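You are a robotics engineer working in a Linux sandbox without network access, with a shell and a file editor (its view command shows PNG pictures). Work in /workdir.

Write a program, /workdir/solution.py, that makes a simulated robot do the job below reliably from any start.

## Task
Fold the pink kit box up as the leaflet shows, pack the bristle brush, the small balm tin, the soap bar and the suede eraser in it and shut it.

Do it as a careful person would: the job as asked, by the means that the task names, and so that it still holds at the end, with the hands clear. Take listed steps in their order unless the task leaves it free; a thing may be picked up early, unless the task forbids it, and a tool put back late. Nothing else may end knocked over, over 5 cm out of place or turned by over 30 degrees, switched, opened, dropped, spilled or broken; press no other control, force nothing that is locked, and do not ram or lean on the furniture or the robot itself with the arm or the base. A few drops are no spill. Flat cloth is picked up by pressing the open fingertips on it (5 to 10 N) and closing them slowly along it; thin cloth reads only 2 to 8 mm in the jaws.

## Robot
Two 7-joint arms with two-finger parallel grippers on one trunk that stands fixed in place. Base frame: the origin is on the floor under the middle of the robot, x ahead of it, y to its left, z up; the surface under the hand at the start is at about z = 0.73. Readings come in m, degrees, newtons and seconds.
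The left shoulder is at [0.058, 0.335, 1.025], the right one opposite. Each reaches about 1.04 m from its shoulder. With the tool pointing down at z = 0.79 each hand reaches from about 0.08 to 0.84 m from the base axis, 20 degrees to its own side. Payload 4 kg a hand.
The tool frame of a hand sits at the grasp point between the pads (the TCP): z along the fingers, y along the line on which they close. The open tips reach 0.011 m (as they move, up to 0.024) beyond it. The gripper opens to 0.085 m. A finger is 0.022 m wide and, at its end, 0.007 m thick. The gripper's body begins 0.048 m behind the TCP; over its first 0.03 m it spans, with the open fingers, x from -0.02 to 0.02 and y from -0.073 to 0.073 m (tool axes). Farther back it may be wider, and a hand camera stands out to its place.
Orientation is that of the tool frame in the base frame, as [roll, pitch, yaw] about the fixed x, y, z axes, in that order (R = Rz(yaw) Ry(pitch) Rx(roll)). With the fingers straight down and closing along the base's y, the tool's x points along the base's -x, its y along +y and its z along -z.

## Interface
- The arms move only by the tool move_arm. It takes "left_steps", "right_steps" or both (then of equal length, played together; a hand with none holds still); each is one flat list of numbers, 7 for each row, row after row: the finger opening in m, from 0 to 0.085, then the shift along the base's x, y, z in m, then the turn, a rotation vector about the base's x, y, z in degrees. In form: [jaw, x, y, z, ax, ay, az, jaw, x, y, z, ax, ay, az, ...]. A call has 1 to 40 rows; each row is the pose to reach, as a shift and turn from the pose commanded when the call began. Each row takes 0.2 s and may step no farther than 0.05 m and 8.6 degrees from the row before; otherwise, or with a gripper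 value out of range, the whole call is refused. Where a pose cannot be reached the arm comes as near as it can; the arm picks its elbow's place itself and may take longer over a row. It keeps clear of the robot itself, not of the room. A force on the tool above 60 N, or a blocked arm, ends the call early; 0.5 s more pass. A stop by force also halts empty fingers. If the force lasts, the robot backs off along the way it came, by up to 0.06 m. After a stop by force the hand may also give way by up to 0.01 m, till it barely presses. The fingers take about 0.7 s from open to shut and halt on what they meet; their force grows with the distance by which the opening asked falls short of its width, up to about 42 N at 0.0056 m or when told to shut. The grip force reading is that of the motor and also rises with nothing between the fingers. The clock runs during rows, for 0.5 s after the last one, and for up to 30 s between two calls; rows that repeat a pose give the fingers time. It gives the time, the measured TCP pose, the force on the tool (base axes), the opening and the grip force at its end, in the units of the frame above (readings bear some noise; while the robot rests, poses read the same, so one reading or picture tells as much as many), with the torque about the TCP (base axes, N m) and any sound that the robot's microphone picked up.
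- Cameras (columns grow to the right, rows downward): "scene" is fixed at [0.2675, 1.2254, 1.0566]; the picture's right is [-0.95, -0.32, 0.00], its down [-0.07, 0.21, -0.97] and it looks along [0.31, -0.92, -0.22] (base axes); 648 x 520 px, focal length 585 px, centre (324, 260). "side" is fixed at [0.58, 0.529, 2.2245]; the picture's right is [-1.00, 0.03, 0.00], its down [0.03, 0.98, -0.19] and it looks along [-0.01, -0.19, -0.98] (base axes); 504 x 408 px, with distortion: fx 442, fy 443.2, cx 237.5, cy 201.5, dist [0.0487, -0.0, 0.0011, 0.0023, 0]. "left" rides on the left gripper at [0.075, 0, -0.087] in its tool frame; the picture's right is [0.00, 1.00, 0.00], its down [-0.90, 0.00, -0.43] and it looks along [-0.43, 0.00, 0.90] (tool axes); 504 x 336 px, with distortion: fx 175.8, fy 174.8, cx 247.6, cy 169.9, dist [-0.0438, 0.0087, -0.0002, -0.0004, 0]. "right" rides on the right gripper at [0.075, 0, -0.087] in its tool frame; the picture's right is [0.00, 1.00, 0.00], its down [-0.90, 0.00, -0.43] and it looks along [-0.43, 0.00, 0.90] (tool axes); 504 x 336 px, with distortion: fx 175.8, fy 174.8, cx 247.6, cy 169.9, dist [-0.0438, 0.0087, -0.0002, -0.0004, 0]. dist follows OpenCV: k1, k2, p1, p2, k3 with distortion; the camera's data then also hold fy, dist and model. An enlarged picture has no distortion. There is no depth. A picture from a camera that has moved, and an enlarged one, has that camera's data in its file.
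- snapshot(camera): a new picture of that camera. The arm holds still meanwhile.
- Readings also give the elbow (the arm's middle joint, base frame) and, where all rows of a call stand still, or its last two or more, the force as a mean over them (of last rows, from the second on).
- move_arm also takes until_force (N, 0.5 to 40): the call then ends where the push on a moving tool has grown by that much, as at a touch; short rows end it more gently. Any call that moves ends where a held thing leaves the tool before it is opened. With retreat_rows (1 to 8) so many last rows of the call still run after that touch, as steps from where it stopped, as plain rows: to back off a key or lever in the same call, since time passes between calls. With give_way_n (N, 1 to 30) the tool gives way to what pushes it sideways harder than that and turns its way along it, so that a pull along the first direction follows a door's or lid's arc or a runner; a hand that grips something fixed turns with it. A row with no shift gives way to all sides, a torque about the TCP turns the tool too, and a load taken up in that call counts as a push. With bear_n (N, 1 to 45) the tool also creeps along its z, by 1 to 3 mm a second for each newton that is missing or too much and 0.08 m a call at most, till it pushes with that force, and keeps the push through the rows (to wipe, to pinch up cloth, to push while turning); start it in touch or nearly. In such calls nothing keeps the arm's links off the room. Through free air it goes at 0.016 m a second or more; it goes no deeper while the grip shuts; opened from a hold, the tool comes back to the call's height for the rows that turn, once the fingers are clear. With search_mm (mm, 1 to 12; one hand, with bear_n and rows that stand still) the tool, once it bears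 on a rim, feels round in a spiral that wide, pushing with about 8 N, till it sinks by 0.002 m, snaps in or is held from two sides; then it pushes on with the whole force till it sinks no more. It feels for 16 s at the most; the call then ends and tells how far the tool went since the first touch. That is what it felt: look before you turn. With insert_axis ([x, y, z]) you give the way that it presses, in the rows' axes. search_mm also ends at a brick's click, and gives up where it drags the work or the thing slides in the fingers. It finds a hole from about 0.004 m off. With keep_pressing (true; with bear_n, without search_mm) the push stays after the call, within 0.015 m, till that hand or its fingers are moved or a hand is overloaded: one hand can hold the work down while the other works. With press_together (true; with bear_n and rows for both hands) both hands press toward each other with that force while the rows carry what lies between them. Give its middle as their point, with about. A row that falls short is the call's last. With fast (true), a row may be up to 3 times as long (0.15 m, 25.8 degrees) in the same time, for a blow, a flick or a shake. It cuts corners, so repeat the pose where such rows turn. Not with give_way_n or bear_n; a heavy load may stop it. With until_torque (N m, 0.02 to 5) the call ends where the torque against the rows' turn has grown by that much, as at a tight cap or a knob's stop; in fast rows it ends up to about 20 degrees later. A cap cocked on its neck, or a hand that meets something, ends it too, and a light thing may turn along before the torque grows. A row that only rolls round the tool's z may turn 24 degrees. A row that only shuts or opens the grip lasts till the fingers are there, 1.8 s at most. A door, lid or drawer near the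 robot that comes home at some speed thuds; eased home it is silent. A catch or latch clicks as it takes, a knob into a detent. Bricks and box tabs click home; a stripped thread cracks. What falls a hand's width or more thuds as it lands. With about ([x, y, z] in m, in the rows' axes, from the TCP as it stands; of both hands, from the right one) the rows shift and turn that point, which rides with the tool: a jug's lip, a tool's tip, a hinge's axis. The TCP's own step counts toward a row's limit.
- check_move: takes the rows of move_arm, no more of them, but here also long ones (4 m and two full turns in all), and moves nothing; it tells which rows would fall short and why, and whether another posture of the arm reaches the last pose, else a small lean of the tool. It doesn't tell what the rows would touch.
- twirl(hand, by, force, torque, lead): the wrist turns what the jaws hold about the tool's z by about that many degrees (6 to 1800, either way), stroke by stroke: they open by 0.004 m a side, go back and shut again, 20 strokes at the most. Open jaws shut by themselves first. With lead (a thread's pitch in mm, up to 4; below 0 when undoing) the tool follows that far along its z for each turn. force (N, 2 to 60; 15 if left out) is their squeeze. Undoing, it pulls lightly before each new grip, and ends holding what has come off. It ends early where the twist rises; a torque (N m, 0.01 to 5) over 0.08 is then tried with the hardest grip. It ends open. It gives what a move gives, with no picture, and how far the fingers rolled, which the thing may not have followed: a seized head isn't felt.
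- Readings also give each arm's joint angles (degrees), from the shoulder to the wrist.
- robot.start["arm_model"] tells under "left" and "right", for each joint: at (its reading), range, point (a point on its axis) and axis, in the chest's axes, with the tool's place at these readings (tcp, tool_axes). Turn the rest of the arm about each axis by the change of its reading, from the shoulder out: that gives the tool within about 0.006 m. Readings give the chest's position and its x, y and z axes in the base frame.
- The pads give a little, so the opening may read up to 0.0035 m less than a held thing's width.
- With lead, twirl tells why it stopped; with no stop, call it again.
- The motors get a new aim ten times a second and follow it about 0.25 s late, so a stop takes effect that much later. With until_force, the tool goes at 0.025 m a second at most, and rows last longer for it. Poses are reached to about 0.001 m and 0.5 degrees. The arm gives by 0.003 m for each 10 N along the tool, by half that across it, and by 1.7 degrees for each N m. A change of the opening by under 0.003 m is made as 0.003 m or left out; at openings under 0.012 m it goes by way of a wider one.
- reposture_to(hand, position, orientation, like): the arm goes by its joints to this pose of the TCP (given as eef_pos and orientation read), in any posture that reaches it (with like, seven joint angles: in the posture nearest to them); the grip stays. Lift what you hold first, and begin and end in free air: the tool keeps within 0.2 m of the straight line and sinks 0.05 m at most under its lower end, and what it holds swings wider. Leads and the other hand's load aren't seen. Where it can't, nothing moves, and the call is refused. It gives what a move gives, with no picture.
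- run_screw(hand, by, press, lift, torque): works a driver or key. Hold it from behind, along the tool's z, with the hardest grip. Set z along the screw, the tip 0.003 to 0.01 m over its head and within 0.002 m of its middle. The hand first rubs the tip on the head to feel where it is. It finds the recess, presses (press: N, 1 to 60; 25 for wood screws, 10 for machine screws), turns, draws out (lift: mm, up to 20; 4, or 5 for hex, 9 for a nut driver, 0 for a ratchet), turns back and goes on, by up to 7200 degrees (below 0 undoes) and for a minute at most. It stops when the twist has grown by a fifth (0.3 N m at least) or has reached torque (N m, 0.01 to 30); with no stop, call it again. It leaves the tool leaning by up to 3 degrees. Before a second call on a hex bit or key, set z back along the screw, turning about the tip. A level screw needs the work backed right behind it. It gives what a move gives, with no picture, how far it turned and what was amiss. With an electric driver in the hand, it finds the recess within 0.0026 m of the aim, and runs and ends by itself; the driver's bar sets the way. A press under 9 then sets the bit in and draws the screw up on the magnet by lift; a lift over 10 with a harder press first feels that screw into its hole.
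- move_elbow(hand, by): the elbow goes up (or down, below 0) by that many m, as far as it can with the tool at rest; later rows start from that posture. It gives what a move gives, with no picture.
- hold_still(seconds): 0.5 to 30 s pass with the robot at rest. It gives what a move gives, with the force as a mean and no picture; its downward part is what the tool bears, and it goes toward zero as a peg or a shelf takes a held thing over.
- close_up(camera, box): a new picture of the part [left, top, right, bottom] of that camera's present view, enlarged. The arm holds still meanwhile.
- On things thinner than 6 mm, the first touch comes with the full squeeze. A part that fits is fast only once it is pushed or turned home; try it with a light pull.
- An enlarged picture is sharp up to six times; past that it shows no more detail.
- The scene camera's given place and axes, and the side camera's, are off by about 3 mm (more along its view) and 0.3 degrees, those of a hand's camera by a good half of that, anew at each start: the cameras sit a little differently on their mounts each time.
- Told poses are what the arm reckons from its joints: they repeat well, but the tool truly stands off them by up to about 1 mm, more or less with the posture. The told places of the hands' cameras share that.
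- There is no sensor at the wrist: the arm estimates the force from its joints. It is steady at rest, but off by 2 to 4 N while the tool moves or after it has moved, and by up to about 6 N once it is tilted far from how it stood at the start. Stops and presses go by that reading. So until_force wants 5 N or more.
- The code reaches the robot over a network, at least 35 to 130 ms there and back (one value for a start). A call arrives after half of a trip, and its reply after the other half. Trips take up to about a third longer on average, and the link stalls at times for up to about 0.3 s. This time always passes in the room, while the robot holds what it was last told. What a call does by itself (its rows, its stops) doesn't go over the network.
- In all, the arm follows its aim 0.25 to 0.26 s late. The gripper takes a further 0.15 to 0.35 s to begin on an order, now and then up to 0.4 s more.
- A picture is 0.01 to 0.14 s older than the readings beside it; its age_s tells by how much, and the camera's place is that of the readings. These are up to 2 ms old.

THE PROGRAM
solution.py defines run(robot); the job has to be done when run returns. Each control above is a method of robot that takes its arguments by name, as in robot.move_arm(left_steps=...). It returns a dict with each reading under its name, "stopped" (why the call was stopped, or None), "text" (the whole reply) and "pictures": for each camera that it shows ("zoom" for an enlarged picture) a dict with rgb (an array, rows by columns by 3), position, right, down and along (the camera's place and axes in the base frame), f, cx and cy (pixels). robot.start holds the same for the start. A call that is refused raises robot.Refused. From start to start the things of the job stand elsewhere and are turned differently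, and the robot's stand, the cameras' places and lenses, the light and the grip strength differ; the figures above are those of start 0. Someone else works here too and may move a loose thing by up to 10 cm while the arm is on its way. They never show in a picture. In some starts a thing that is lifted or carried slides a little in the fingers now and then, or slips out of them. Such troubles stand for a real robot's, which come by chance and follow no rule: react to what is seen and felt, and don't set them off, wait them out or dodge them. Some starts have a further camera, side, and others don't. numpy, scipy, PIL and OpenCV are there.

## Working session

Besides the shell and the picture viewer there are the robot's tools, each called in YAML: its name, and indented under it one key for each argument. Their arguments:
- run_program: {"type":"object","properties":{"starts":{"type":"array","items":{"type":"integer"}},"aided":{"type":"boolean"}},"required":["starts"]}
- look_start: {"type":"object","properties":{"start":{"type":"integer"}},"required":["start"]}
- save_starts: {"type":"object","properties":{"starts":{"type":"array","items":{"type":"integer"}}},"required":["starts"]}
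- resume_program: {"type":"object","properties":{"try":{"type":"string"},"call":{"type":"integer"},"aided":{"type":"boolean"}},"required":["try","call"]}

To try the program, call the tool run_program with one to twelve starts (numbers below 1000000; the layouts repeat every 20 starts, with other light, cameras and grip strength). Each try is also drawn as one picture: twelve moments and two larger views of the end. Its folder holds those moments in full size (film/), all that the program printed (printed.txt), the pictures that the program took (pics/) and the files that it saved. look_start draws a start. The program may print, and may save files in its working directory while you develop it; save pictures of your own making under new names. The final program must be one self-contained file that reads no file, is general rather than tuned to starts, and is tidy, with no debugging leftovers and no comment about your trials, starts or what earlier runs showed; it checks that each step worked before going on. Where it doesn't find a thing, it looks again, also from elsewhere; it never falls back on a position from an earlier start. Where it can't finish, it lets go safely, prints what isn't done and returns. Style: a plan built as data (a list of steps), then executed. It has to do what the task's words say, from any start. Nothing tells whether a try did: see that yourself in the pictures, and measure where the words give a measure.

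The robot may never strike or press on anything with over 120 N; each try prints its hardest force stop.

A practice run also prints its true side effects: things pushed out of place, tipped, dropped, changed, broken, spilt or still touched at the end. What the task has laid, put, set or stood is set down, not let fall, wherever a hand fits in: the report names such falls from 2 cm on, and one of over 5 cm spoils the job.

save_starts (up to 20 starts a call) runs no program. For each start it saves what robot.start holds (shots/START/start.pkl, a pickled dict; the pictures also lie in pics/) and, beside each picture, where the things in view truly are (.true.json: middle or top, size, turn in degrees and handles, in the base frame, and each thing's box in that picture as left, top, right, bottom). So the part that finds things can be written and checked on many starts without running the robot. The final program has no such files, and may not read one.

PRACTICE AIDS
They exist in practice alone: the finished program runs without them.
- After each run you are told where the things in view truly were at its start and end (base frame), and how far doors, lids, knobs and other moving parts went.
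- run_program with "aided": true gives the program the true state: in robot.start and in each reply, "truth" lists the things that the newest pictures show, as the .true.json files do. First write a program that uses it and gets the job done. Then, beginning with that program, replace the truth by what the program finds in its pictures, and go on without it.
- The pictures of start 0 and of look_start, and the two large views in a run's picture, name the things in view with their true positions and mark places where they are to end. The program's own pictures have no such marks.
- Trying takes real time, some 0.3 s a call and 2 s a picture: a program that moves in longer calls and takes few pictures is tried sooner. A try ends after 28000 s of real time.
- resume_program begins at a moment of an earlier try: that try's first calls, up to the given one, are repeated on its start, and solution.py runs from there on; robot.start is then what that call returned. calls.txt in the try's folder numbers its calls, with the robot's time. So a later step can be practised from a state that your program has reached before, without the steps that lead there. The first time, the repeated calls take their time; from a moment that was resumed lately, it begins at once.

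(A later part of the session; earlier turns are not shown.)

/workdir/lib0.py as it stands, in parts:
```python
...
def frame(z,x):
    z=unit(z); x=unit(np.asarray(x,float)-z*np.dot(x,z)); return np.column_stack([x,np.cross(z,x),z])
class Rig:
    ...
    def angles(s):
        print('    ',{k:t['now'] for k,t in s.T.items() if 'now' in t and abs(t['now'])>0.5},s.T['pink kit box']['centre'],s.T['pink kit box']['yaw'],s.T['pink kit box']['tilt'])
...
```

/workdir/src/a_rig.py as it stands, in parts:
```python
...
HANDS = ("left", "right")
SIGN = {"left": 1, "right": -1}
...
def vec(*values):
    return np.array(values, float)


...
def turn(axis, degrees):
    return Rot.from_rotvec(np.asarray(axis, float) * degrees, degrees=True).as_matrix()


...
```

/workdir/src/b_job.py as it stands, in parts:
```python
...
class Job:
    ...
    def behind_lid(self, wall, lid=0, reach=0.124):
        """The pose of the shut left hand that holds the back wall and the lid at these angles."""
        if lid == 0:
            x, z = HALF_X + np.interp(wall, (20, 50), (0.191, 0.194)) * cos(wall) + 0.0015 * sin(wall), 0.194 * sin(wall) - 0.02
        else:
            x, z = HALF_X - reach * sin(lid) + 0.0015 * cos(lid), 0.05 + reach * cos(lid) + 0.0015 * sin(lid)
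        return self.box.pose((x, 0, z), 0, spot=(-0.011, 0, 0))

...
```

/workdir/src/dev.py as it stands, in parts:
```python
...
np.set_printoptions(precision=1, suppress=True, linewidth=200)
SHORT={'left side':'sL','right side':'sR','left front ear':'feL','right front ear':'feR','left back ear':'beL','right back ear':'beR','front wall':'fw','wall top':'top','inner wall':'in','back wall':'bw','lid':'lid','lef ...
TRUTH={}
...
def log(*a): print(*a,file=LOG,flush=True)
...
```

View /workdir/v/m1.png

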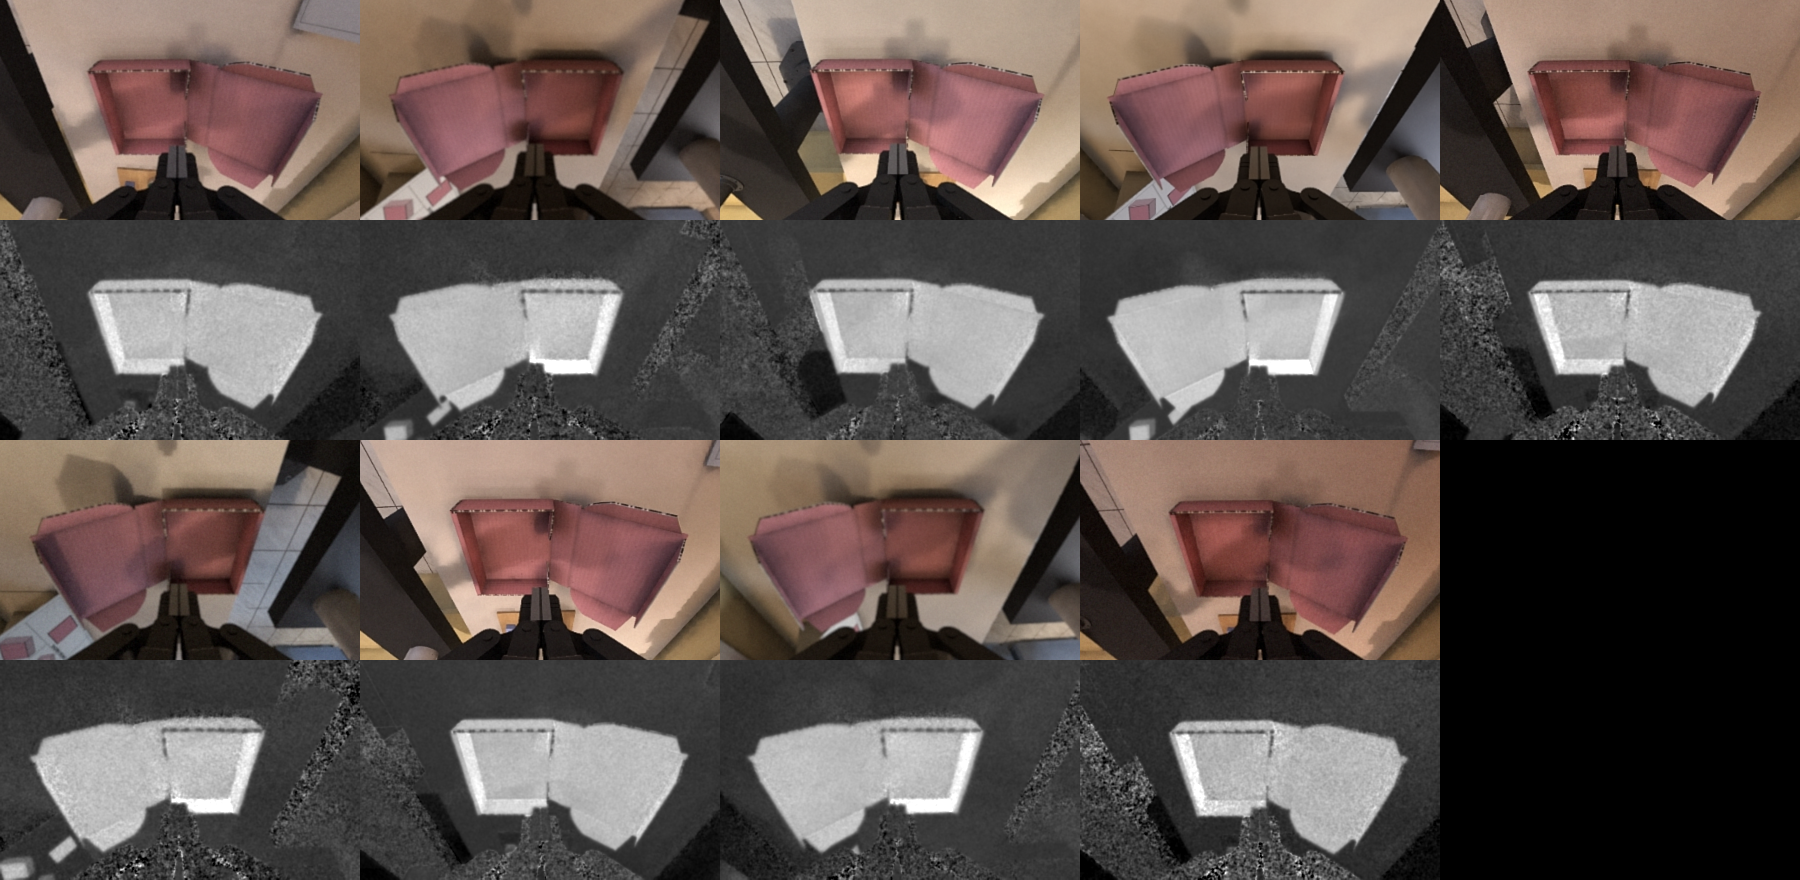

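```bash
cd /workdir && python3 - <<'E'
import pickle,glob,cv2,numpy as np
from scipy.spatial.transform import Rotation as R
for s in range(20):
    st=pickle.load(open(f'shots/{s}/start.pkl','rb')); o=f'{s:2d} '
    for h in('left','right'):
        p=st['pictures'][h]; M=R.from_euler('xyz',st[h+'_orientation'],degrees=True).as_matrix()
        L=np.log(cv2.GaussianBlur(p['rgb'].astype(np.float32),(0,0),0.7)+4); f=L[...,0]+0.7*L[...,2]-1.7*L[...,1]
        br=p['rgb'].sum(2)>150; t=np.median(f[br]); pk=f[br&(f>t+0.2)]
        if h=='left': o+=f"{(M.T@(p['position']-np.array(st[h+'_eef_pos']))*1000).round()} {(M.T@p['along']).round(2)} {p['rgb'].shape[:2]} "
        o+=f"f{p['f']:.0f} {p.get('model')} k{np.round(p.get('dist',[0])[0],2)} c{np.median(pk)-t:.2f} | "
    print(o,list(st['pictures']))
E
```

```text
 0 [ 75.   1. -88.] [-0.43  0.    0.9 ] (336, 504) f176 radial k-0.04 c0.38 | f176 radial k-0.04 c0.39 |  ['scene', 'right', 'left', 'side']
 1 [ 75.   1. -88.] [-0.43 -0.    0.9 ] (336, 504) f176 radial k-0.04 c0.38 | f176 radial k-0.04 c0.39 |  ['scene', 'right', 'left', 'side']
 2 [ 74.   1. -89.] [-0.43 -0.    0.9 ] (336, 504) f176 radial k-0.04 c0.37 | f176 radial k-0.04 c0.39 |  ['scene', 'right', 'left', 'side']
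 3 [ 75.   1. -89.] [-0.43  0.    0.9 ] (336, 504) f176 radial k-0.04 c0.38 | f176 radial k-0.04 c0.40 |  ['scene', 'right', 'left', 'side']
 4 [ 75.   1. -89.] [-0.43 -0.    0.9 ] (336, 504) f176 radial k-0.04 c0.37 | f176 radial k-0.04 c0.39 |  ['scene', 'right', 'left', 'side']
 5 [ 75.   0. -89.] [-0.43  0.    0.9 ] (336, 504) f176 radial k-0.04 c0.37 | f176 radial k-0.04 c0.40 |  ['scene', 'right', 'left', 'side']
 6 [ 75.   1. -89.] [-0.43 -0.    0.9 ] (336, 504) f176 radial k-0.04 c0.36 | f176 radial k-0.04 c0.39 |  ['scene', 'right', 'left', 'side']
 7 [ 75.   1. -89.] [-0.43 -0.    0.9 ] (336, 504) f176 radial k-0.04 c0.39 | f176 radial k-0.04 c0.41 |  ['scene', 'right', 'left', 'side']
 8 [ 75.   1. -88.] [-0.43  0.    0.9 ] (336, 504) f176 radial k-0.04 c0.39 | f176 radial k-0.04 c0.41 |  ['scene', 'right', 'left', 'side']
 9 [ 74.   1. -88.] [-0.43  0.    0.9 ] (336, 504) f176 radial k-0.04 c0.37 | f176 radial k-0.04 c0.39 |  ['scene', 'right', 'left', 'side']
10 [ 75.   1. -88.] [-0.43  0.    0.9 ] (336, 504) f176 radial k-0.04 c0.38 | f176 radial k-0.04 c0.41 |  ['scene', 'right', 'left', 'side']
11 [ 74.   1. -88.] [-0.43  0.    0.9 ] (336, 504) f176 radial k-0.04 c0.36 | f176 radial k-0.04 c0.39 |  ['scene', 'right', 'left', 'side']
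12 [ 74.   1. -89.] [-0.43  0.    0.9 ] (336, 504) f176 radial k-0.04 c0.35 | f176 radial k-0.04 c0.39 |  ['scene', 'right', 'left', 'side']
13 [ 75.   1. -88.] [-0.43 -0.    0.9 ] (336, 504) f176 radial k-0.04 c0.38 | f176 radial k-0.04 c0.40 |  ['scene', 'right', 'left', 'side']
14 [ 75.   1. -89.] [-0.43  0.    0.9 ] (336, 504) f176 radial k-0.04 c0.37 | f176 radial k-0.04 c0.38 |  ['scene', 'right', 'left', 'side']
15 [ 75.   1. -88.] [-0.43  0.    0.9 ] (336, 504) f176 radial k-0.04 c0.38 | f176 radial k-0.04 c0.39 |  ['scene', 'right', 'left', 'side']
16 [ 75.   1. -88.] [-0.43 -0.    0.9 ] (336, 504) f176 radial k-0.04 c0.39 | f176 radial k-0.04 c0.39 |  ['scene', 'right', 'left', 'side']
17 [ 75.   1. -88.] [-0.43 -0.    0.9 ] (336, 504) f176 radial k-0.04 c0.37 | f176 radial k-0.04 c0.39 |  ['scene', 'right', 'left', 'side']
18 [ 74.   1. -88.] [-0.43 -0.    0.9 ] (336, 504) f176 radial k-0.04 c0.38 | f176 radial k-0.04 c0.40 |  ['scene', 'right', 'left', 'side']
19 [ 75.   1. -88.] [-0.43 -0.    0.9 ] (336, 504) f176 radial k-0.04 c0.37 | f176 radial k-0.04 c0.39 |  ['scene', 'right', 'left', 'side']
```

```bash
cd /workdir && cat > src/ab_sight.py <<'E'


# ---------------------------------------------------------------- the blank

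TABLE, CARD = 0.73, 0.003
HALF_X, HALF_Y, WALL = 0.0765, 0.0915, 0.0495


def mirrored(half):
    return half + [(x, -y) for x, y in half[::-1]]


def cut_blank():
    """{panel: (parent, outline)} in mm, x toward the lid. Each outline closes along the panel's crease."""
    panels = {
        "base": (None, mirrored([(-76.5, 91.5), (76.5, 91.5)])),
        "front wall": ("base", mirrored([(-76.5, 93), (-125, 93)])),
        "wall top": ("front wall", mirrored([(-125, 90), (-132, 90)])),
        "inner wall": ("wall top", mirrored([(-132, 89), (-179.5, 86), (-179.5, 67), (-182.5, 65), (-182.5, 35),
                                             (-179.5, 33)])),
        "back wall": ("base", mirrored([(76.5, 92), (126, 92)])),
        "lid": ("back wall", mirrored([(126, 87), (270, 87)])),
        "flap": ("lid", mirrored([(270, 82), (310.5, 70.5)])),
    }
    for hand, s in SIGN.items():
        for name, parent, outline in (
            ("side", "base", [(-75, 91.5), (-75, 141), (75, 141), (75, 91.5)]),
            ("front ear", hand + " side", [(-73.5, 94.5), (-132.5, 94.5), (-132.5, 129), (-113, 139), (-73.5, 139)]),
            ("back ear", hand + " side", [(73.5, 94.5), (130, 94.5), (130, 129), (110, 139.5), (73.5, 139.5)]),
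            ("wing", "lid", [(133, 87), (141, 104), (157, 119), (178, 128), (247, 128), (261, 87)]),
        ):
            panels[f"{hand} {name}"] = (parent, [(x, s * y) for x, y in outline])
    return {name: (parent, np.c_[outline, np.full(len(outline), 500 * CARD)] / 1000)
            for name, (parent, outline) in panels.items()}


PANELS = cut_blank()
FOLDS = [name for name in PANELS if name != "base"]


class Box:
    """Where the blank lies (x, y, yaw) and how far each of its panels is folded."""

    def __init__(self, place=(0, 0, 0), angle=None):
        self.place = vec(*place)
        self.angle = dict.fromkeys(FOLDS, 0.0) if angle is None else dict(angle)

    def point(self, x, y, z):
        return vec(*self.place[:2], TABLE) + turn((0, 0, 1), self.place[2]) @ vec(x, y, z)

    def local(self, point):
        return turn((0, 0, 1), -self.place[2]) @ (point - self.point(0, 0, 0))

    def pose(self, point, heading, lean=(0, 0), jaw=0.0, spot=(0, 0, 0)):
        yaw = self.place[2]
        return pose(self.point(*point), heading + yaw, turn((0, 0, 1), yaw)[:2, :2] @ lean, jaw, spot)

    def shapes(self):
        """{panel: (outline, normal)} in the base frame."""
        frames = {"base": (turn((0, 0, 1), self.place[2]), self.point(0, 0, 0))}
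        for name in FOLDS:
            parent, outline = PANELS[name]
            axes, origin = frames[parent]
            crease = outline[-1] - outline[0]
            crease *= np.sign(np.cross(crease, outline[1] - outline[0])[2]) / np.linalg.norm(crease)
            folded = axes @ turn(crease, self.angle[name])
            frames[name] = folded, origin + (axes - folded) @ outline[0]
        return {name: (PANELS[name][1] @ axes.T + origin, axes[:, 2]) for name, (axes, origin) in frames.items()}


# ---------------------------------------------------------------- sight

CUT_EDGE = 0.3
FINGERS = mirrored([(0.06, 0.11), (0.28, 0.18), (0.29, 0.47), (1.2, 1.8)])


class View:
    """A picture of a hand's camera, freed of distortion, with the camera's place."""

    def __init__(self, hand, picture):
        self.hand = hand
        self.origin = vec(*picture["position"])
        self.axes = np.c_[picture["right"], picture["down"], picture["along"]]
        self.focal = vec(picture["f"], picture.get("fy", picture["f"]))
        self.centre = vec(picture["cx"], picture["cy"])
        lens = np.array([[self.focal[0], 0, self.centre[0]], [0, self.focal[1], self.centre[1]], [0, 0, 1]])
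        rgb = cv2.undistort(picture["rgb"].astype(np.float32), lens, vec(*picture.get("dist", [0] * 5)))
        self.size = rgb.shape[1::-1]
        self.tone = np.log(cv2.GaussianBlur(rgb, (0, 0), 0.6) + 4)
        light = cv2.GaussianBlur(rgb.sum(2), (0, 0), 2)
        self.trust = np.clip(light / np.percentile(light, 80) * 6 - 0.7, 0, 1)
        cv2.fillPoly(self.trust, [np.int32(np.array(FINGERS)[:, ::-1] * self.focal + self.centre)], 0)
        rose = self.tone @ np.float32([1, -1.7, 0.7])
        self.pink = np.clip((rose - np.median(rose[self.trust > 0.9]) - 0.05) / 0.28, 0, 1)

    def pixels(self, points, mount=np.zeros(6)):
        """Where points fall in the picture; `mount` corrects the camera's place (mm) and axes (degrees)."""
        seen = ((points - self.origin) @ self.axes - mount[:3] / 1000) @ turn(mount[3:], 1)
        return seen[..., :2] / np.maximum(seen[..., 2:], 0.01) * self.focal + self.centre

    def draw(self, shapes, mount, hidden=()):
        """The pink that the blank would show: faces count fully, cut edges little."""
        canvas = np.zeros((self.size[1] * 3, self.size[0] * 3), np.uint8)
        depth = lambda name: np.linalg.norm(shapes[name][0].mean(0) - self.origin) - 3 * shapes[name][0][:, 2].mean()
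        for name in sorted(set(shapes) - set(hidden), key=depth, reverse=True):
            outline, normal = shapes[name]
            up = normal * CARD / 2 * np.sign((self.origin - outline[0]) @ normal)
            face, back = np.int32((self.pixels(np.array([outline + up, outline - up]), mount) * 3 + 1) * 16)
            cv2.fillPoly(canvas, [back], int(255 * CUT_EDGE), shift=4)
            for k in range(len(face)):
                cut = k > 0 and name != "base" and (name, k) not in CREASES
                band = np.array([face[k - 1], face[k], back[k], back[k - 1]])
                cv2.fillConvexPoly(canvas, band, int(255 * CUT_EDGE) if cut else 255, shift=4)
            cv2.fillPoly(canvas, [face], 255, shift=4)
        return cv2.resize(canvas, self.size, interpolation=cv2.INTER_AREA).astype(np.float32) / 255


CREASES = {("front wall", 2), ("wall top", 2), ("back wall", 2), ("lid", 1), ("lid", 2), ("lid", 3),
           *((hand + " side", k) for hand in HANDS for k in (1, 3))}


def descend(misfit, values, scales, blurs=(6, 3, 1.5, 1)):
    """Gauss-Newton on pictures, from blurred to sharp. Values are drawn to where they began, by their scales."""
    first, values = values, values.copy()
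    for blur in blurs:
        for _ in range(6):
            now = misfit(values, blur)
            steps = np.diag(scales[1] * max(1, blur / 2))
            slope = np.array([(misfit(values + step, blur) - now) / step.sum() for step in steps])
            weighed = slope / (1 + (now / 0.35) ** 2) * (0.3 / blur)
            change = np.linalg.solve(weighed @ slope.T + np.diag(scales[0] ** -2.0),
                                     weighed @ now + (values - first) / scales[0] ** 2)
            values -= change
            if np.all(abs(change) < 0.15 * steps.diagonal()):
                break
    return values
E
cat > vt1.py <<'E'
import sys,glob,pickle,time
exec(open('src/a_rig.py').read()); exec(open('src/ab_sight.py').read())
np.set_printoptions(precision=1,suppress=True,linewidth=200)
SH={'left side':'sL','right side':'sR','left front ear':'feL','right front ear':'feR','left back ear':'beL','right back ear':'beR','front wall':'fw','wall top':'top','inner wall':'in','back wall':'bw','lid':'lid','left wing':'wL','right wing':'wR','flap':'flap'}
def load(f):
    r=pickle.load(open(f,'rb'))
    b=Box(r['place'],{n:(r['truth'][s]['now'] if s in r['truth'] else 0) for n,s in SH.items()})
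    return r,b,[View(h,p) for h,p in r['pics'].items()]
if __name__=='__main__':
    ims=[]
    for f in sys.argv[1:]:
        r,b,vs=load(f); row=[]
        for v in vs:
            t=time.time(); d=v.draw(b.shapes(),np.zeros(6)); dt=time.time()-t
            e=(v.pink-cv2.GaussianBlur(d,(0,0),.8))*v.trust
            row.append(np.clip(128+e*200,0,255).astype(np.uint8)[55:235,95:415])
        ims.append(np.hstack(row))
    print(dt); cv2.imwrite('v/m1.png',cv2.resize(np.vstack(ims),None,fx=2.5,fy=2.5,interpolation=cv2.INTER_CUBIC))
E
python3 vt1.py runs/050_start2/rec_0[167]* 
```

```text
0.0018308162689208984
```

View /workdir/v/m1.png

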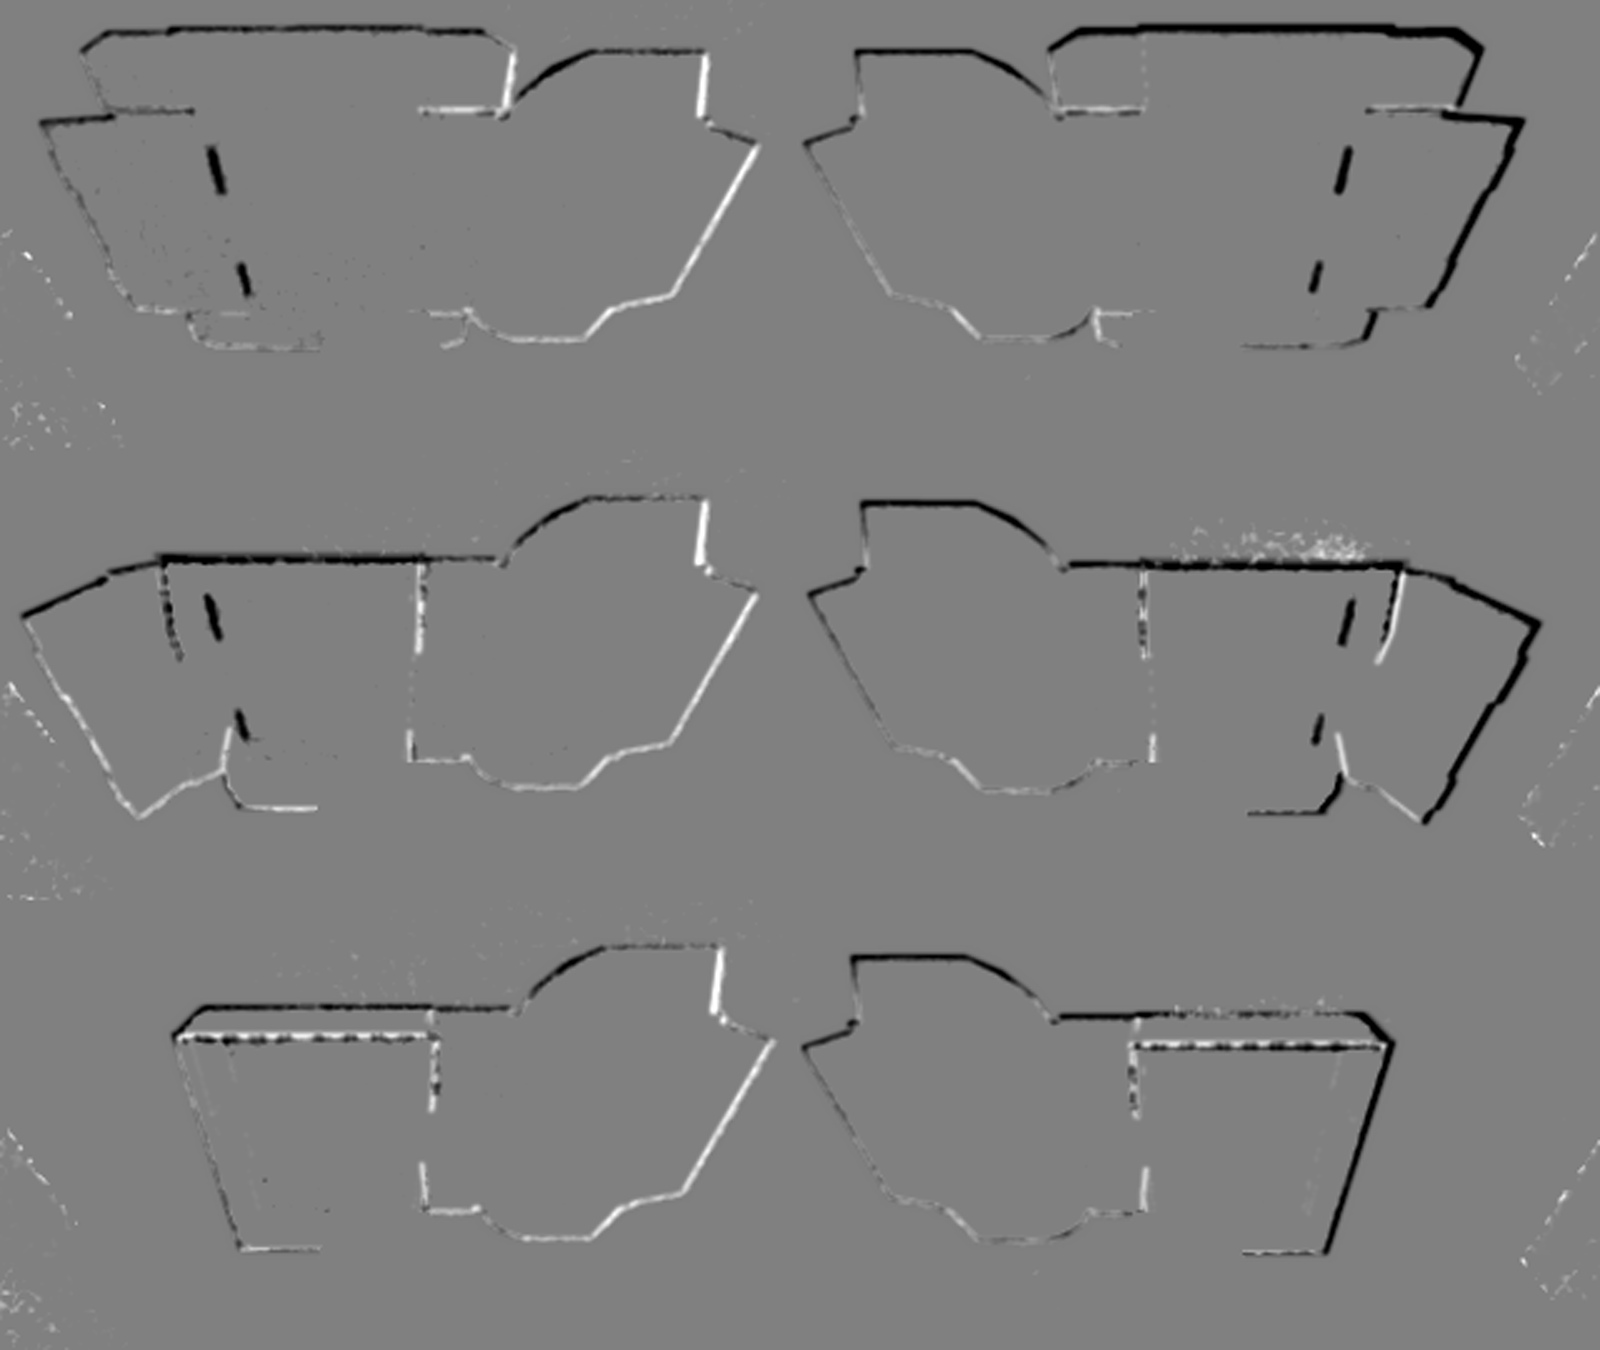

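```bash
cd /workdir && python3 - <<'E'
s=open('src/ab_sight.py').read()
s=s[:s.index('CREASES = {')]
s=s.replace('''FOLDS = [name for name in PANELS if name != "base"]
''','''FOLDS = [name for name in PANELS if name != "base"]
CREASES = {("front wall", 2), ("wall top", 2), ("back wall", 2), ("lid", 1), ("lid", 2), ("lid", 3),
           *((hand + " side", k) for hand in HANDS for k in (1, 3))}
SLOT = np.array([(-72.5, 32, 3), (-68, 32, 3), (-68, 68, 3), (-72.5, 68, 3)]) / 1000
''')
s=s.replace('''        return {name: (PANELS[name][1] @ axes.T + origin, axes[:, 2]) for name, (axes, origin) in frames.items()}
''','''        shapes = {name: (PANELS[name][1] @ axes.T + origin, axes[:, 2]) for name, (axes, origin) in frames.items()}
        slots = [SLOT * (1, s, 1) @ frames["base"][0].T + frames["base"][1] for s in (1, -1)]
        return shapes, slots
''')
a=s.index('    def draw(')
s=s[:a]+'''    def draw(self, blank, mount):
        """The pink that the blank would show: faces count fully, cut edges little."""
        shapes, slots = blank
        canvas = np.zeros((self.size[1] * 3, self.size[0] * 3), np.uint8)
        fine = lambda points: np.int32((self.pixels(np.array(points), mount) * 3 + 1) * 16)
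        middles = {name: outline.mean(0) for name, (outline, _) in shapes.items()}
        for name in sorted(shapes, key=lambda name: 3 * middles[name][2] - np.linalg.norm(middles[name] - self.origin)):
            outline, normal = shapes[name]
            up = normal * CARD / 2 * np.sign((self.origin - outline[0]) @ normal)
            face, back = fine([outline + up, outline - up])
            for k in range(len(face)):
                cut = k > 0 and name != "base" and (name, k) not in CREASES
                band = np.array([face[k - 1], face[k], back[k], back[k - 1]])
                cv2.fillConvexPoly(canvas, band, CUT_EDGE if cut else 255, shift=4)
            cv2.fillPoly(canvas, [face], 255, shift=4)
            if name == "base":
                cv2.fillPoly(canvas, fine(slots), CUT_EDGE, shift=4)
        return cv2.resize(canvas, self.size, interpolation=cv2.INTER_AREA).astype(np.float32) / 255

    def misfit(self, blank, mount, blur):
        gap = (cv2.GaussianBlur(self.draw(blank, mount), (0, 0), 0.8) - self.pink) * self.trust
        stride = max(1, int(blur))
        return cv2.GaussianBlur(gap, (0, 0), blur)[::stride, ::stride].ravel() * stride


def descend(misfit, start, spread, step, blurs=(6, 3, 1.5, 0.7)):
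    """Gauss-Newton on pictures, from blurred to sharp. Values are drawn to their start, by their spread."""
    values = start.copy()
    for blur in blurs:
        steps = step * max(1, blur / 2)
        for _ in range(6):
            now = misfit(values, blur)
            slope = np.array([misfit(values + d, blur) - misfit(values - d, blur) for d in np.diag(steps)])
            slope /= 2 * steps[:, None]
            weighed = slope / (1 + (now / max(1, int(blur)) / 0.4) ** 2)
            change = np.linalg.solve(weighed @ slope.T + np.diag(spread ** -2.0),
                                     weighed @ now + (values - start) / spread ** 2)
            values -= change
            if np.all(abs(change) < 0.15 * steps):
                break
    return values
'''
s=s.replace('CUT_EDGE = 0.3','CUT_EDGE = 70').replace('self.centre = vec(picture["cx"], picture["cy"])','self.centre = vec(picture["cx"], picture["cy"]) - OFF')
s=s.replace('CUT_EDGE = 70','CUT_EDGE = 70\nOFF = 0.0')
open('src/ab_sight.py','w').write(s)
E
cat > vt2.py <<'E'
from vt1 import *
import os
seen=set()
M=[]
for f in sorted(glob.glob('runs/*/rec_01_flat.pkl'))[::-1]:
    s=f.split('_start')[1].split('/')[0]
    if s in seen: continue
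    seen.add(s); r,b,vs=load(f); bl=b.shapes(); o=f'{s:>2} '; t=time.time()
    for v in vs:
        m=descend(lambda p,k:v.misfit(bl,p,k),np.zeros(6),vec(3,3,3,.5,.5,.5),vec(1,1,1,.2,.2,.2),(3,1.5,.7)); M.append(m)
        o+=' '.join(f'{x:5.1f}' for x in m[:3])+' '+' '.join(f'{x:5.2f}' for x in m[3:])+' |'
    def mis(p,k):
        bl=Box(p).shapes(); return np.concatenate([v.misfit(bl,np.zeros(6),k) for v in vs])
    p=descend(mis,b.place+(.01,-.008,2),vec(.05,.05,10),vec(.001,.001,.3))
    print(o,(p-b.place)*(1000,1000,1),f'{time.time()-t:.1f}s')
M=np.array(M); np.set_printoptions(precision=2); print(M[::2].mean(0),M[1::2].mean(0),M[::2].std(0),M[1::2].std(0))
E
python3 vt2.py
```

```text
 9   0.3   0.2  -3.3 -0.28 -0.07  0.08 |  0.1  -1.3  -5.3 -0.56 -0.14  0.08 | [-0.2  0.2  0.1] 0.9s
 7  -0.7  -1.9  -2.5 -0.57 -0.10  0.23 | -1.2   1.1  -3.9 -0.19 -0.01  0.08 | [ 0.4 -0.   0.1] 0.8s
 2  -1.2  -3.4   0.3 -0.26 -0.05 -0.04 | -0.8  -0.7  -4.9 -0.01  0.45 -0.08 | [ 2.1  0.4 -0.1] 0.9s
18  -1.4  -2.1   1.6 -0.43 -0.01  0.25 | -1.1  -0.7  -3.3 -0.53 -0.06  0.28 | [0.3 0.2 0.2] 0.7s
12  -1.2  -2.5  -0.7 -0.44 -0.06  0.27 |  0.1  -0.0  -2.5 -0.54  0.09  0.12 | [ 1.  -1.2  0.2] 1.0s
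 6   1.1  -2.4  -3.6 -0.40 -0.28  0.12 |  1.5   0.7  -4.0 -0.62  0.22  0.25 | [ 1.5 -2.1  0.2] 1.0s
11   0.9  -3.6  -2.8 -0.56 -0.06  0.01 | -0.7  -1.5  -3.1 -0.28  0.16  0.05 | [0. 0. 0.] 0.8s
 0   1.6  -3.4  -2.4 -0.43  0.15 -0.04 |  0.0  -0.4  -4.7 -0.47  0.17 -0.18 | [-1.9 -0.8 -0.1] 0.9s
14   0.7  -3.1  -2.5 -0.70 -0.04  0.03 | -1.3  -1.4  -1.6 -0.19 -0.05 -0.24 | [-1.4  0.5 -0.1] 1.1s
[ 0.01 -2.47 -1.76 -0.45 -0.06  0.1 ] [-0.37 -0.47 -3.69 -0.38  0.09  0.04] [1.08 1.1  1.66 0.13 0.1  0.11] [0.86 0.88 1.13 0.2  0.17 0.17]
```

```bash
cd /workdir && sed -i 's|self.pink = np.clip((rose - np.median(rose\[self.trust > 0.9\]) - 0.05) / 0.28, 0, 1)|self.pink = np.clip((rose - np.median(rose[self.trust > 0.9]) - TH[0]) / TH[1], 0, 1)|; s|^OFF = 0.0|OFF = 0.0\nTH = [0.05, 0.28]|' src/ab_sight.py && cat > vt2.py <<'E'
import vt1
from vt1 import *
F={}
for f in sorted(glob.glob('runs/*/rec_01_flat.pkl')): F[f.split('_start')[1].split('/')[0]]=f
np.set_printoptions(precision=2)
for th,off in (((.05,.28),.5),((.03,.22),0),((.03,.22),.5),((.02,.18),.5)):
    vt1.TH[:]=th; vt1.OFF=off; M=[]; C=[]; top=0
    for f in F.values():
        r,b,vs=load(f); bl=b.shapes()
        for v in vs:
            m=descend(lambda p,k:v.misfit(bl,p,k),np.zeros(6),vec(3,3,3,.5,.5,.5),vec(1,1,1,.2,.2,.2),(1.5,.7)); M.append(m)
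            C.append((v.misfit(bl,m,.7)**2).sum())
            if th[0]==.03 and off==.5:
                X,Y=np.meshgrid(np.arange(-200,330,.4)/1e3,np.arange(160,-160,-.4)/1e3)
                P=np.stack([X,Y,X*0+.003],-1)@turn((0,0,1),b.place[2]).T+b.point(0,0,0); uv=v.pixels(P,m).astype(np.float32)
                e=(v.pink-cv2.GaussianBlur(v.draw(bl,m),(0,0),.8))*v.trust
                top=top+cv2.remap(e,uv[...,0],uv[...,1],1)[::1 if v.hand=='left' else -1]
    if np.ndim(top): cv2.imwrite('v/m1.png',np.clip(128+top/len(M)*400,0,255).astype(np.uint8))
    M=np.array(M); print(th,off,M[::2].mean(0),M[1::2].mean(0),np.mean(C).round(1))
E
python3 vt2.py
```

```text
(0.05, 0.28) 0.5 [-0.59 -2.45 -1.51 -0.3  -0.1   0.09] [-0.8  -0.57 -3.44 -0.24  0.03  0.03] 146.3
(0.03, 0.22) 0 [-0.35 -1.18  0.18 -0.18 -0.02  0.13] [-0.2   1.   -1.5  -0.07  0.07  0.02] 245.1
(0.03, 0.22) 0.5 [-0.79 -1.49  0.43 -0.08 -0.08  0.12] [-0.68  0.7  -1.24  0.04  0.02 -0.  ] 245.2
(0.02, 0.18) 0.5 [-0.85 -0.65  1.73  0.1  -0.08  0.14] [-0.66  1.58  0.11  0.23  0.01  0.  ] 399.9
```

View /workdir/v/m1.png

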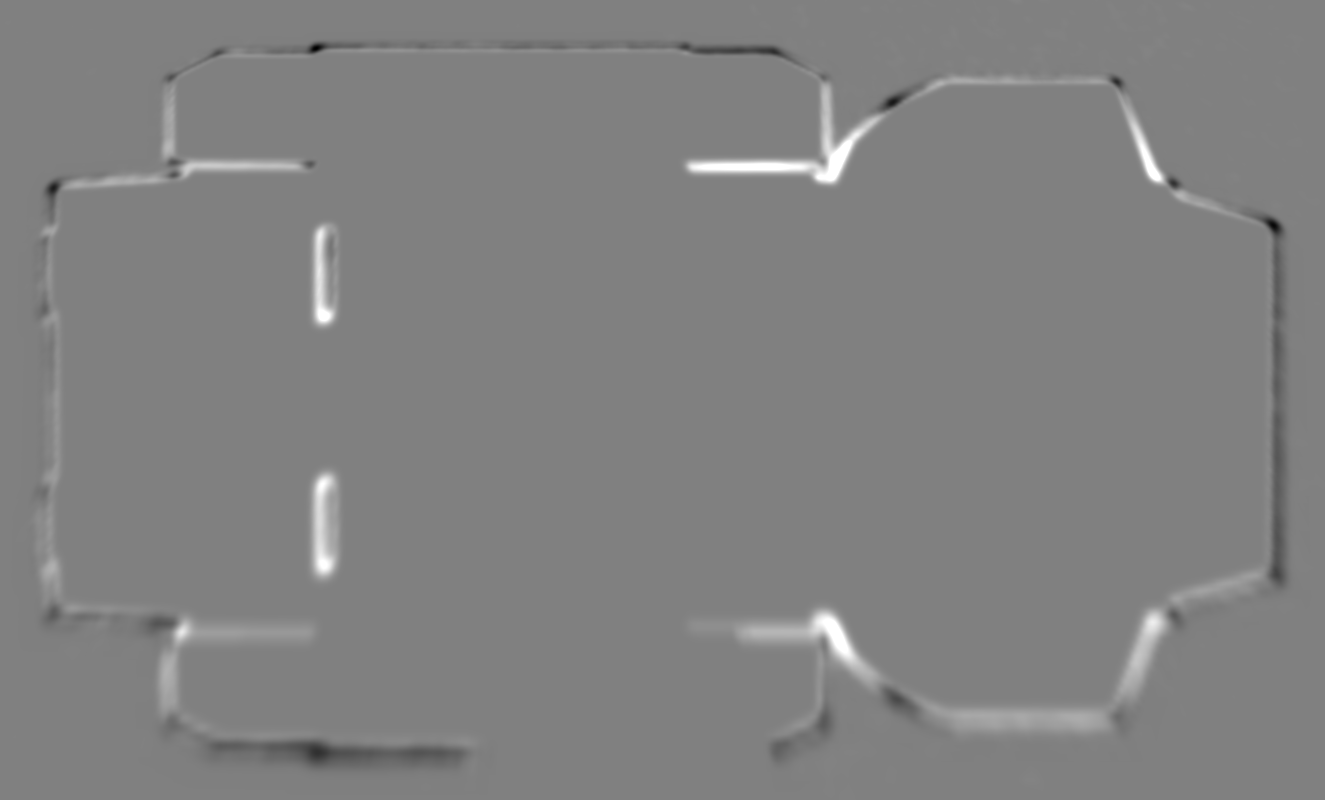

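```bash
cd /workdir && python3 - <<'E'
s=open('src/ab_sight.py').read()
s=s.replace("[(133, 87), (141, 104), (157, 119), (178, 128), (247, 128), (261, 87)]","[(130, 87), (140, 104), (157, 118), (178, 128), (246.5, 128), (263, 87)]")
s=s.replace("[(-75, 91.5), (-75, 141), (75, 141), (75, 91.5)]","[(-73.5, 91.5), (-73.5, 140.5), (73.5, 140.5), (73.5, 91.5)]")
s=s.replace("(73.5, 94.5), (130, 94.5), (130, 129), (110, 139.5), (73.5, 139.5)","(73.5, 94), (130.5, 94), (130.5, 129), (110, 139), (73.5, 139)")
s=s.replace("(310.5, 70.5)","(310, 70.5)")
s=s.replace("gap = (cv2.GaussianBlur(self.draw(blank, mount), (0, 0), 0.8) - self.pink) * self.trust","gap = (cv2.GaussianBlur(self.draw(blank, mount), (0, 0), TH[2]) ** TH[3] - self.pink) * self.trust")
s=s.replace("TH = [0.05, 0.28]","TH = [0.04, 0.32, 1.0, 1.5]").replace("OFF = 0.0","OFF = 0.5")
open('src/ab_sight.py','w').write(s)
E
cat > vt2.py <<'E'
import vt1
from vt1 import *
F={}
for f in sorted(glob.glob('runs/*/rec_01_flat.pkl')): F[f.split('_start')[1].split('/')[0]]=f
np.set_printoptions(precision=2)
for th,off,ce in (((.04,.32,1,1.5),.5,70),((.04,.32,1,1.5),0,70),((.04,.32,1,1.5),0,130),((.04,.32,1.2,1.8),0,130),((.04,.32,1.2,1.8),0,90),((.04,.32,1.4,1.8),0,90),((.04,.32,1.2,2.2),0,130)):
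    vt1.TH[:]=th; vt1.OFF=off; vt1.CUT_EDGE=ce; M=[]; C=[]
    for f in F.values():
        r,b,vs=load(f); bl=b.shapes()
        for v in vs:
            m=descend(lambda p,k:v.misfit(bl,p,k),np.zeros(6),vec(3,3,3,.5,.5,.5),vec(1,1,1,.2,.2,.2),(1.5,.7)); M.append(m)
            near=cv2.dilate(v.draw(bl,m),np.ones((7,7))).ravel()>0
            C.append((v.misfit(bl,m,.7)[near]**2).sum())
    M=np.array(M); print(th,off,ce,M.mean(0),(M[::2].mean(0)-M[1::2].mean(0))/2,np.mean(C).round(1))
E
python3 vt2.py
```

```text
(0.04, 0.32, 1, 1.5) 0.5 70 [-0.63 -0.31 -1.29 -0.06 -0.05  0.05] [ 0.3  -0.91  0.96 -0.02 -0.09  0.01] 31.8
(0.04, 0.32, 1, 1.5) 0 70 [-0.19 -0.11 -1.53 -0.19  0.01  0.07] [ 0.24 -0.88  0.97 -0.02 -0.08  0.02] 32.9
(0.04, 0.32, 1, 1.5) 0 130 [-0.36 -0.44 -1.66 -0.23  0.04  0.08] [ 0.38 -0.84  0.99 -0.02 -0.1   0.01] 36.8
(0.04, 0.32, 1.2, 1.8) 0 130 [-0.19  0.02 -0.77 -0.12  0.01  0.07] [ 0.31 -0.91  0.94 -0.03 -0.09  0.03] 30.8
(0.04, 0.32, 1.2, 1.8) 0 90 [-0.13  0.24 -0.69 -0.1   0.01  0.07] [ 0.41 -1.05  0.94 -0.05 -0.1   0.02] 29.3
(0.04, 0.32, 1.4, 1.8) 0 90 [-0.15  0.23 -0.37 -0.09  0.01  0.07] [ 0.36 -1.13  0.99 -0.06 -0.1   0.03] 29.3
(0.04, 0.32, 1.2, 2.2) 0 130 [-0.    0.44 -0.08 -0.03 -0.01  0.06] [ 0.25 -1.17  0.97 -0.07 -0.08  0.03] 31.0
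```

```bash
cd /workdir && python3 - <<'E'
s=open('src/ab_sight.py').read()
s=s.replace("CUT_EDGE = 70\nOFF = 0.5\nTH = [0.04, 0.32, 1.0, 1.5]","CUT_EDGE = 100").replace(" - OFF","")
s=s.replace("- TH[0]) / TH[1]","- 0.04) / 0.32").replace("(0, 0), TH[2]) ** TH[3]","(0, 0), 1.2) ** 2")
s+='''

class Sight:
    """Fits the folded blank to the pictures of the hands' cameras."""

    def __init__(self):
        self.mount = {hand: np.zeros(6) for hand in HANDS}

    def misfit(self, views, box, blur):
        blank = box.shapes()
        return np.concatenate([view.misfit(blank, self.mount[view.hand], blur) for view in views])

    def cost(self, views, box):
        return float(np.sum(self.misfit(views, box, 1.5) ** 2))

    def fit(self, views, box, folds=(), blurs=(6, 3, 1.5, 0.7)):
        """The box nearby, with these folds free, that matches the pictures best."""
        build = lambda values: Box(values[:3], {**box.angle, **dict(zip(folds, values[3:]))})
        return build(descend(lambda values, blur: self.misfit(views, build(values), blur),
                             np.r_[box.place, [box.angle[name] for name in folds]],
                             np.r_[0.05, 0.05, 10, [6] * len(folds)], np.r_[0.001, 0.001, 0.3, [1.5] * len(folds)], blurs))

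    def track(self, views, box, expected):
        """The box after a step that should have brought some folds to the expected angles."""
        found = []
        for angle in ({**box.angle, **expected}, box.angle):
            guess = self.fit(views, Box(box.place, angle), blurs=(8, 3))
            for name in [*expected] * min(2, len(expected)):
                trials = [Box(guess.place, {**guess.angle, name: a}) for a in (guess.angle[name], *range(0, 121, 6))]
                guess = min(trials, key=lambda trial: self.cost(views, trial) + 0.01 * abs(trial.angle[name] - angle[name]))
            found.append(self.fit(views, guess, [name for name in FOLDS if guess.angle[name]], (3, 1.5, 0.7)))
            if all(abs(found[0].angle[name] - expected[name]) < 10 for name in expected):
                break
        return min(found, key=lambda box: self.cost(views, box))
'''
open('src/ab_sight.py','w').write(s)
E
cat > vt3.py <<'E'
from vt1 import *
EXP={'flat':{}, 'side_right':{'right side':70},'ears_right':{'right front ear':90,'right back ear':90},'side_left':{'left side':70},'ears_left':{'left front ear':90,'left back ear':90},
'front':{'front wall':35,'inner wall':22},'locked':{'left side':89,'right side':89,'front wall':89,'wall top':90,'inner wall':90},'pulled':{},
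'wing_right':{'right wing':46},'wing_left':{'left wing':46},'flap':{'flap':91},'back':{'back wall':35},'packed':{},'lowered':{'back wall':86,'lid':64,'left wing':87,'right wing':87},'shut':{'back wall':90,'lid':92}}
for d in sys.argv[1:]:
    print(d); S=Sight(); box=None
    for f in sorted(glob.glob(d+'/rec_*.pkl')):
        tag=f.split('rec_')[1][3:-4]
        if tag not in EXP: continue
        r,b,vs=load(f); t=time.time()
        if tag=='flat':
            bl=b.shapes(); box=b
            for v in vs: S.mount[v.hand]=descend(lambda p,k:v.misfit(bl,p,k),np.zeros(6),vec(2,2,2,.3,.3,.3),vec(1,1,1,.2,.2,.2),(3,1.5,.7))
        if tag=='pulled': box.place[0]=b.place[0]+.006
        box=S.track(vs,box,EXP[tag])
        print(f'{tag:10s}',' '.join(f'{x:4.1f}' for x in (box.place-b.place)*(1000,1000,1)),f'c{S.cost(vs,box):.0f}',' '.join(f'{SH[n]}{box.angle[n]:.0f}/{b.angle[n]:.0f}' for n in FOLDS if abs(box.angle[n]-b.angle[n])>2.5),f'{time.time()-t:.0f}s')
E
(python3 vt3.py runs/050_start2 > /tmp/a.txt & python3 vt3.py runs/050_start12 > /tmp/b.txt; wait); cat /tmp/a.txt /tmp/b.txt
```

```text
runs/050_start2
flat        0.0 -0.0  0.0 c100  1s
side_right -0.2  0.1 -0.0 c108  0s
ears_right  0.0 -0.1  0.2 c102  1s
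side_left  -0.1 -0.0  0.0 c106  1s
ears_left  -0.5 -0.1  0.1 c113  2s
front      -0.2 -0.4  0.2 c119  3s
locked     -0.3 -0.5  0.3 c147  4s
pulled     -0.1 -0.2  0.1 c154 top89/87 in89/92 feL86/90 feR87/90 3s
wing_right -0.3 -0.4  0.2 c80 in89/93 feL86/90 feR87/90 3s
wing_left   0.1 -0.6  0.1 c84 in89/93 feL86/90 feR87/90 3s
flap       -0.3 -0.2  0.2 c89 in89/93 feL86/90 feR86/90 4s
back       -0.2 -0.3  0.1 c94 in90/92 feL86/90 feR86/90 4s
packed     -0.4 -0.6  0.2 c1679 in89/92 feL86/90 feR85/90 4s
lowered     0.8 -0.8 -0.0 c97 in89/92 flap97/91 feL86/90 beL96/89 wL82/87 feR85/90 wR84/87 5s
shut        0.7 -0.3 -0.0 c122 in89/92 lid95/92 flap97/91 feL87/90 beL97/90 wL84/88 feR85/90 wR80/88 4s
runs/050_start12
flat        0.0 -0.0  0.0 c128  1s
side_right  0.4 -0.5 -0.1 c91  0s
ears_right  0.5 -0.2 -0.0 c93  1s
side_left   0.1 -0.2  0.1 c95  1s
ears_left   0.1 -0.2  0.0 c114  2s
front      -0.2 -0.0 -0.1 c104  3s
locked      0.1 -0.3 -0.0 c118 top89/94 4s
pulled      0.2 -0.5 -0.0 c107 in84/88 feL86/90 feR85/90 3s
wing_right  0.3 -0.6  0.2 c311 in84/88 feL86/90 feR85/90 3s
wing_left   0.5 -0.6  0.1 c366 in84/88 feL86/90 feR85/90 2s
flap        0.4 -0.5 -0.1 c318 in84/88 feL86/90 feR85/90 4s
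back        0.7 -0.6 -0.1 c452 top89/92 in84/88 feL86/90 feR85/90 4s
packed      0.6 -0.4 -0.1 c3485 top88/92 in84/88 feL86/90 feR85/90 4s
lowered    -0.5 -0.6 -0.2 c513 top88/92 in84/88 feL86/90 beL95/90 wL83/87 feR85/90 beR95/90 wR75/87 11s
shut        1.2 -0.4 -0.1 c492 top88/92 in84/88 feL86/90 beL98/90 wL84/88 feR85/90 beR96/90 wR79/88 4s
```

```bash
cd /workdir && python3 - <<'E'
import pickle,glob,cv2,numpy as np
F={}
for f in sorted(glob.glob('runs/*/rec_*_goods.pkl')): F[f.split('_start')[1].split('/')[0]]=f
ims=[]
for s,f in F.items():
    r=pickle.load(open(f,'rb')); im=r['pics']['right']['rgb'][20:230,130:390].copy(); im=cv2.resize(im,None,fx=1.5,fy=1.5,interpolation=cv2.INTER_CUBIC); cv2.putText(im,s,(5,15),0,0.5,(255,255,0),1); ims.append(im)
print(list(F))
r=pickle.load(open('runs/050_start7/rec_14_packed.pkl','rb')); ims.append(cv2.resize(r['pics']['right']['rgb'][80:220,210:384],(390,315),interpolation=cv2.INTER_CUBIC))
while len(ims)%5: ims.append(ims[0]*0)
cv2.imwrite('v/m1.png',np.vstack([np.hstack(ims[i:i+5]) for i in range(0,len(ims),5)])[:,:,::-1])
for k in ('bristle brush','small balm tin','goods board'): print(r['truth'].get(k))
E
```

```text
['14', '0', '9', '11', '6', '7', '12', '18', '2']
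{'name': 'bristle brush', 'centre': [0.474, 0.21, 0.743], 'size': [0.082, 0.028, 0.021], 'yaw': -90.0, 'tilt': 0, 'foot_top_z': [0.733, 0.754]}
{'name': 'small balm tin', 'centre': [0.422, 0.21, 0.742], 'size': [0.05, 0.05, 0.018], 'yaw': -90.0, 'tilt': 0, 'foot_top_z': [0.733, 0.751]}
{'name': 'goods board', 'centre': [0.53, -0.14, 0.734], 'size': [0.18, 0.22, 0.009], 'yaw': -90.0, 'tilt': 0, 'foot_top_z': [0.73, 0.739]}
```

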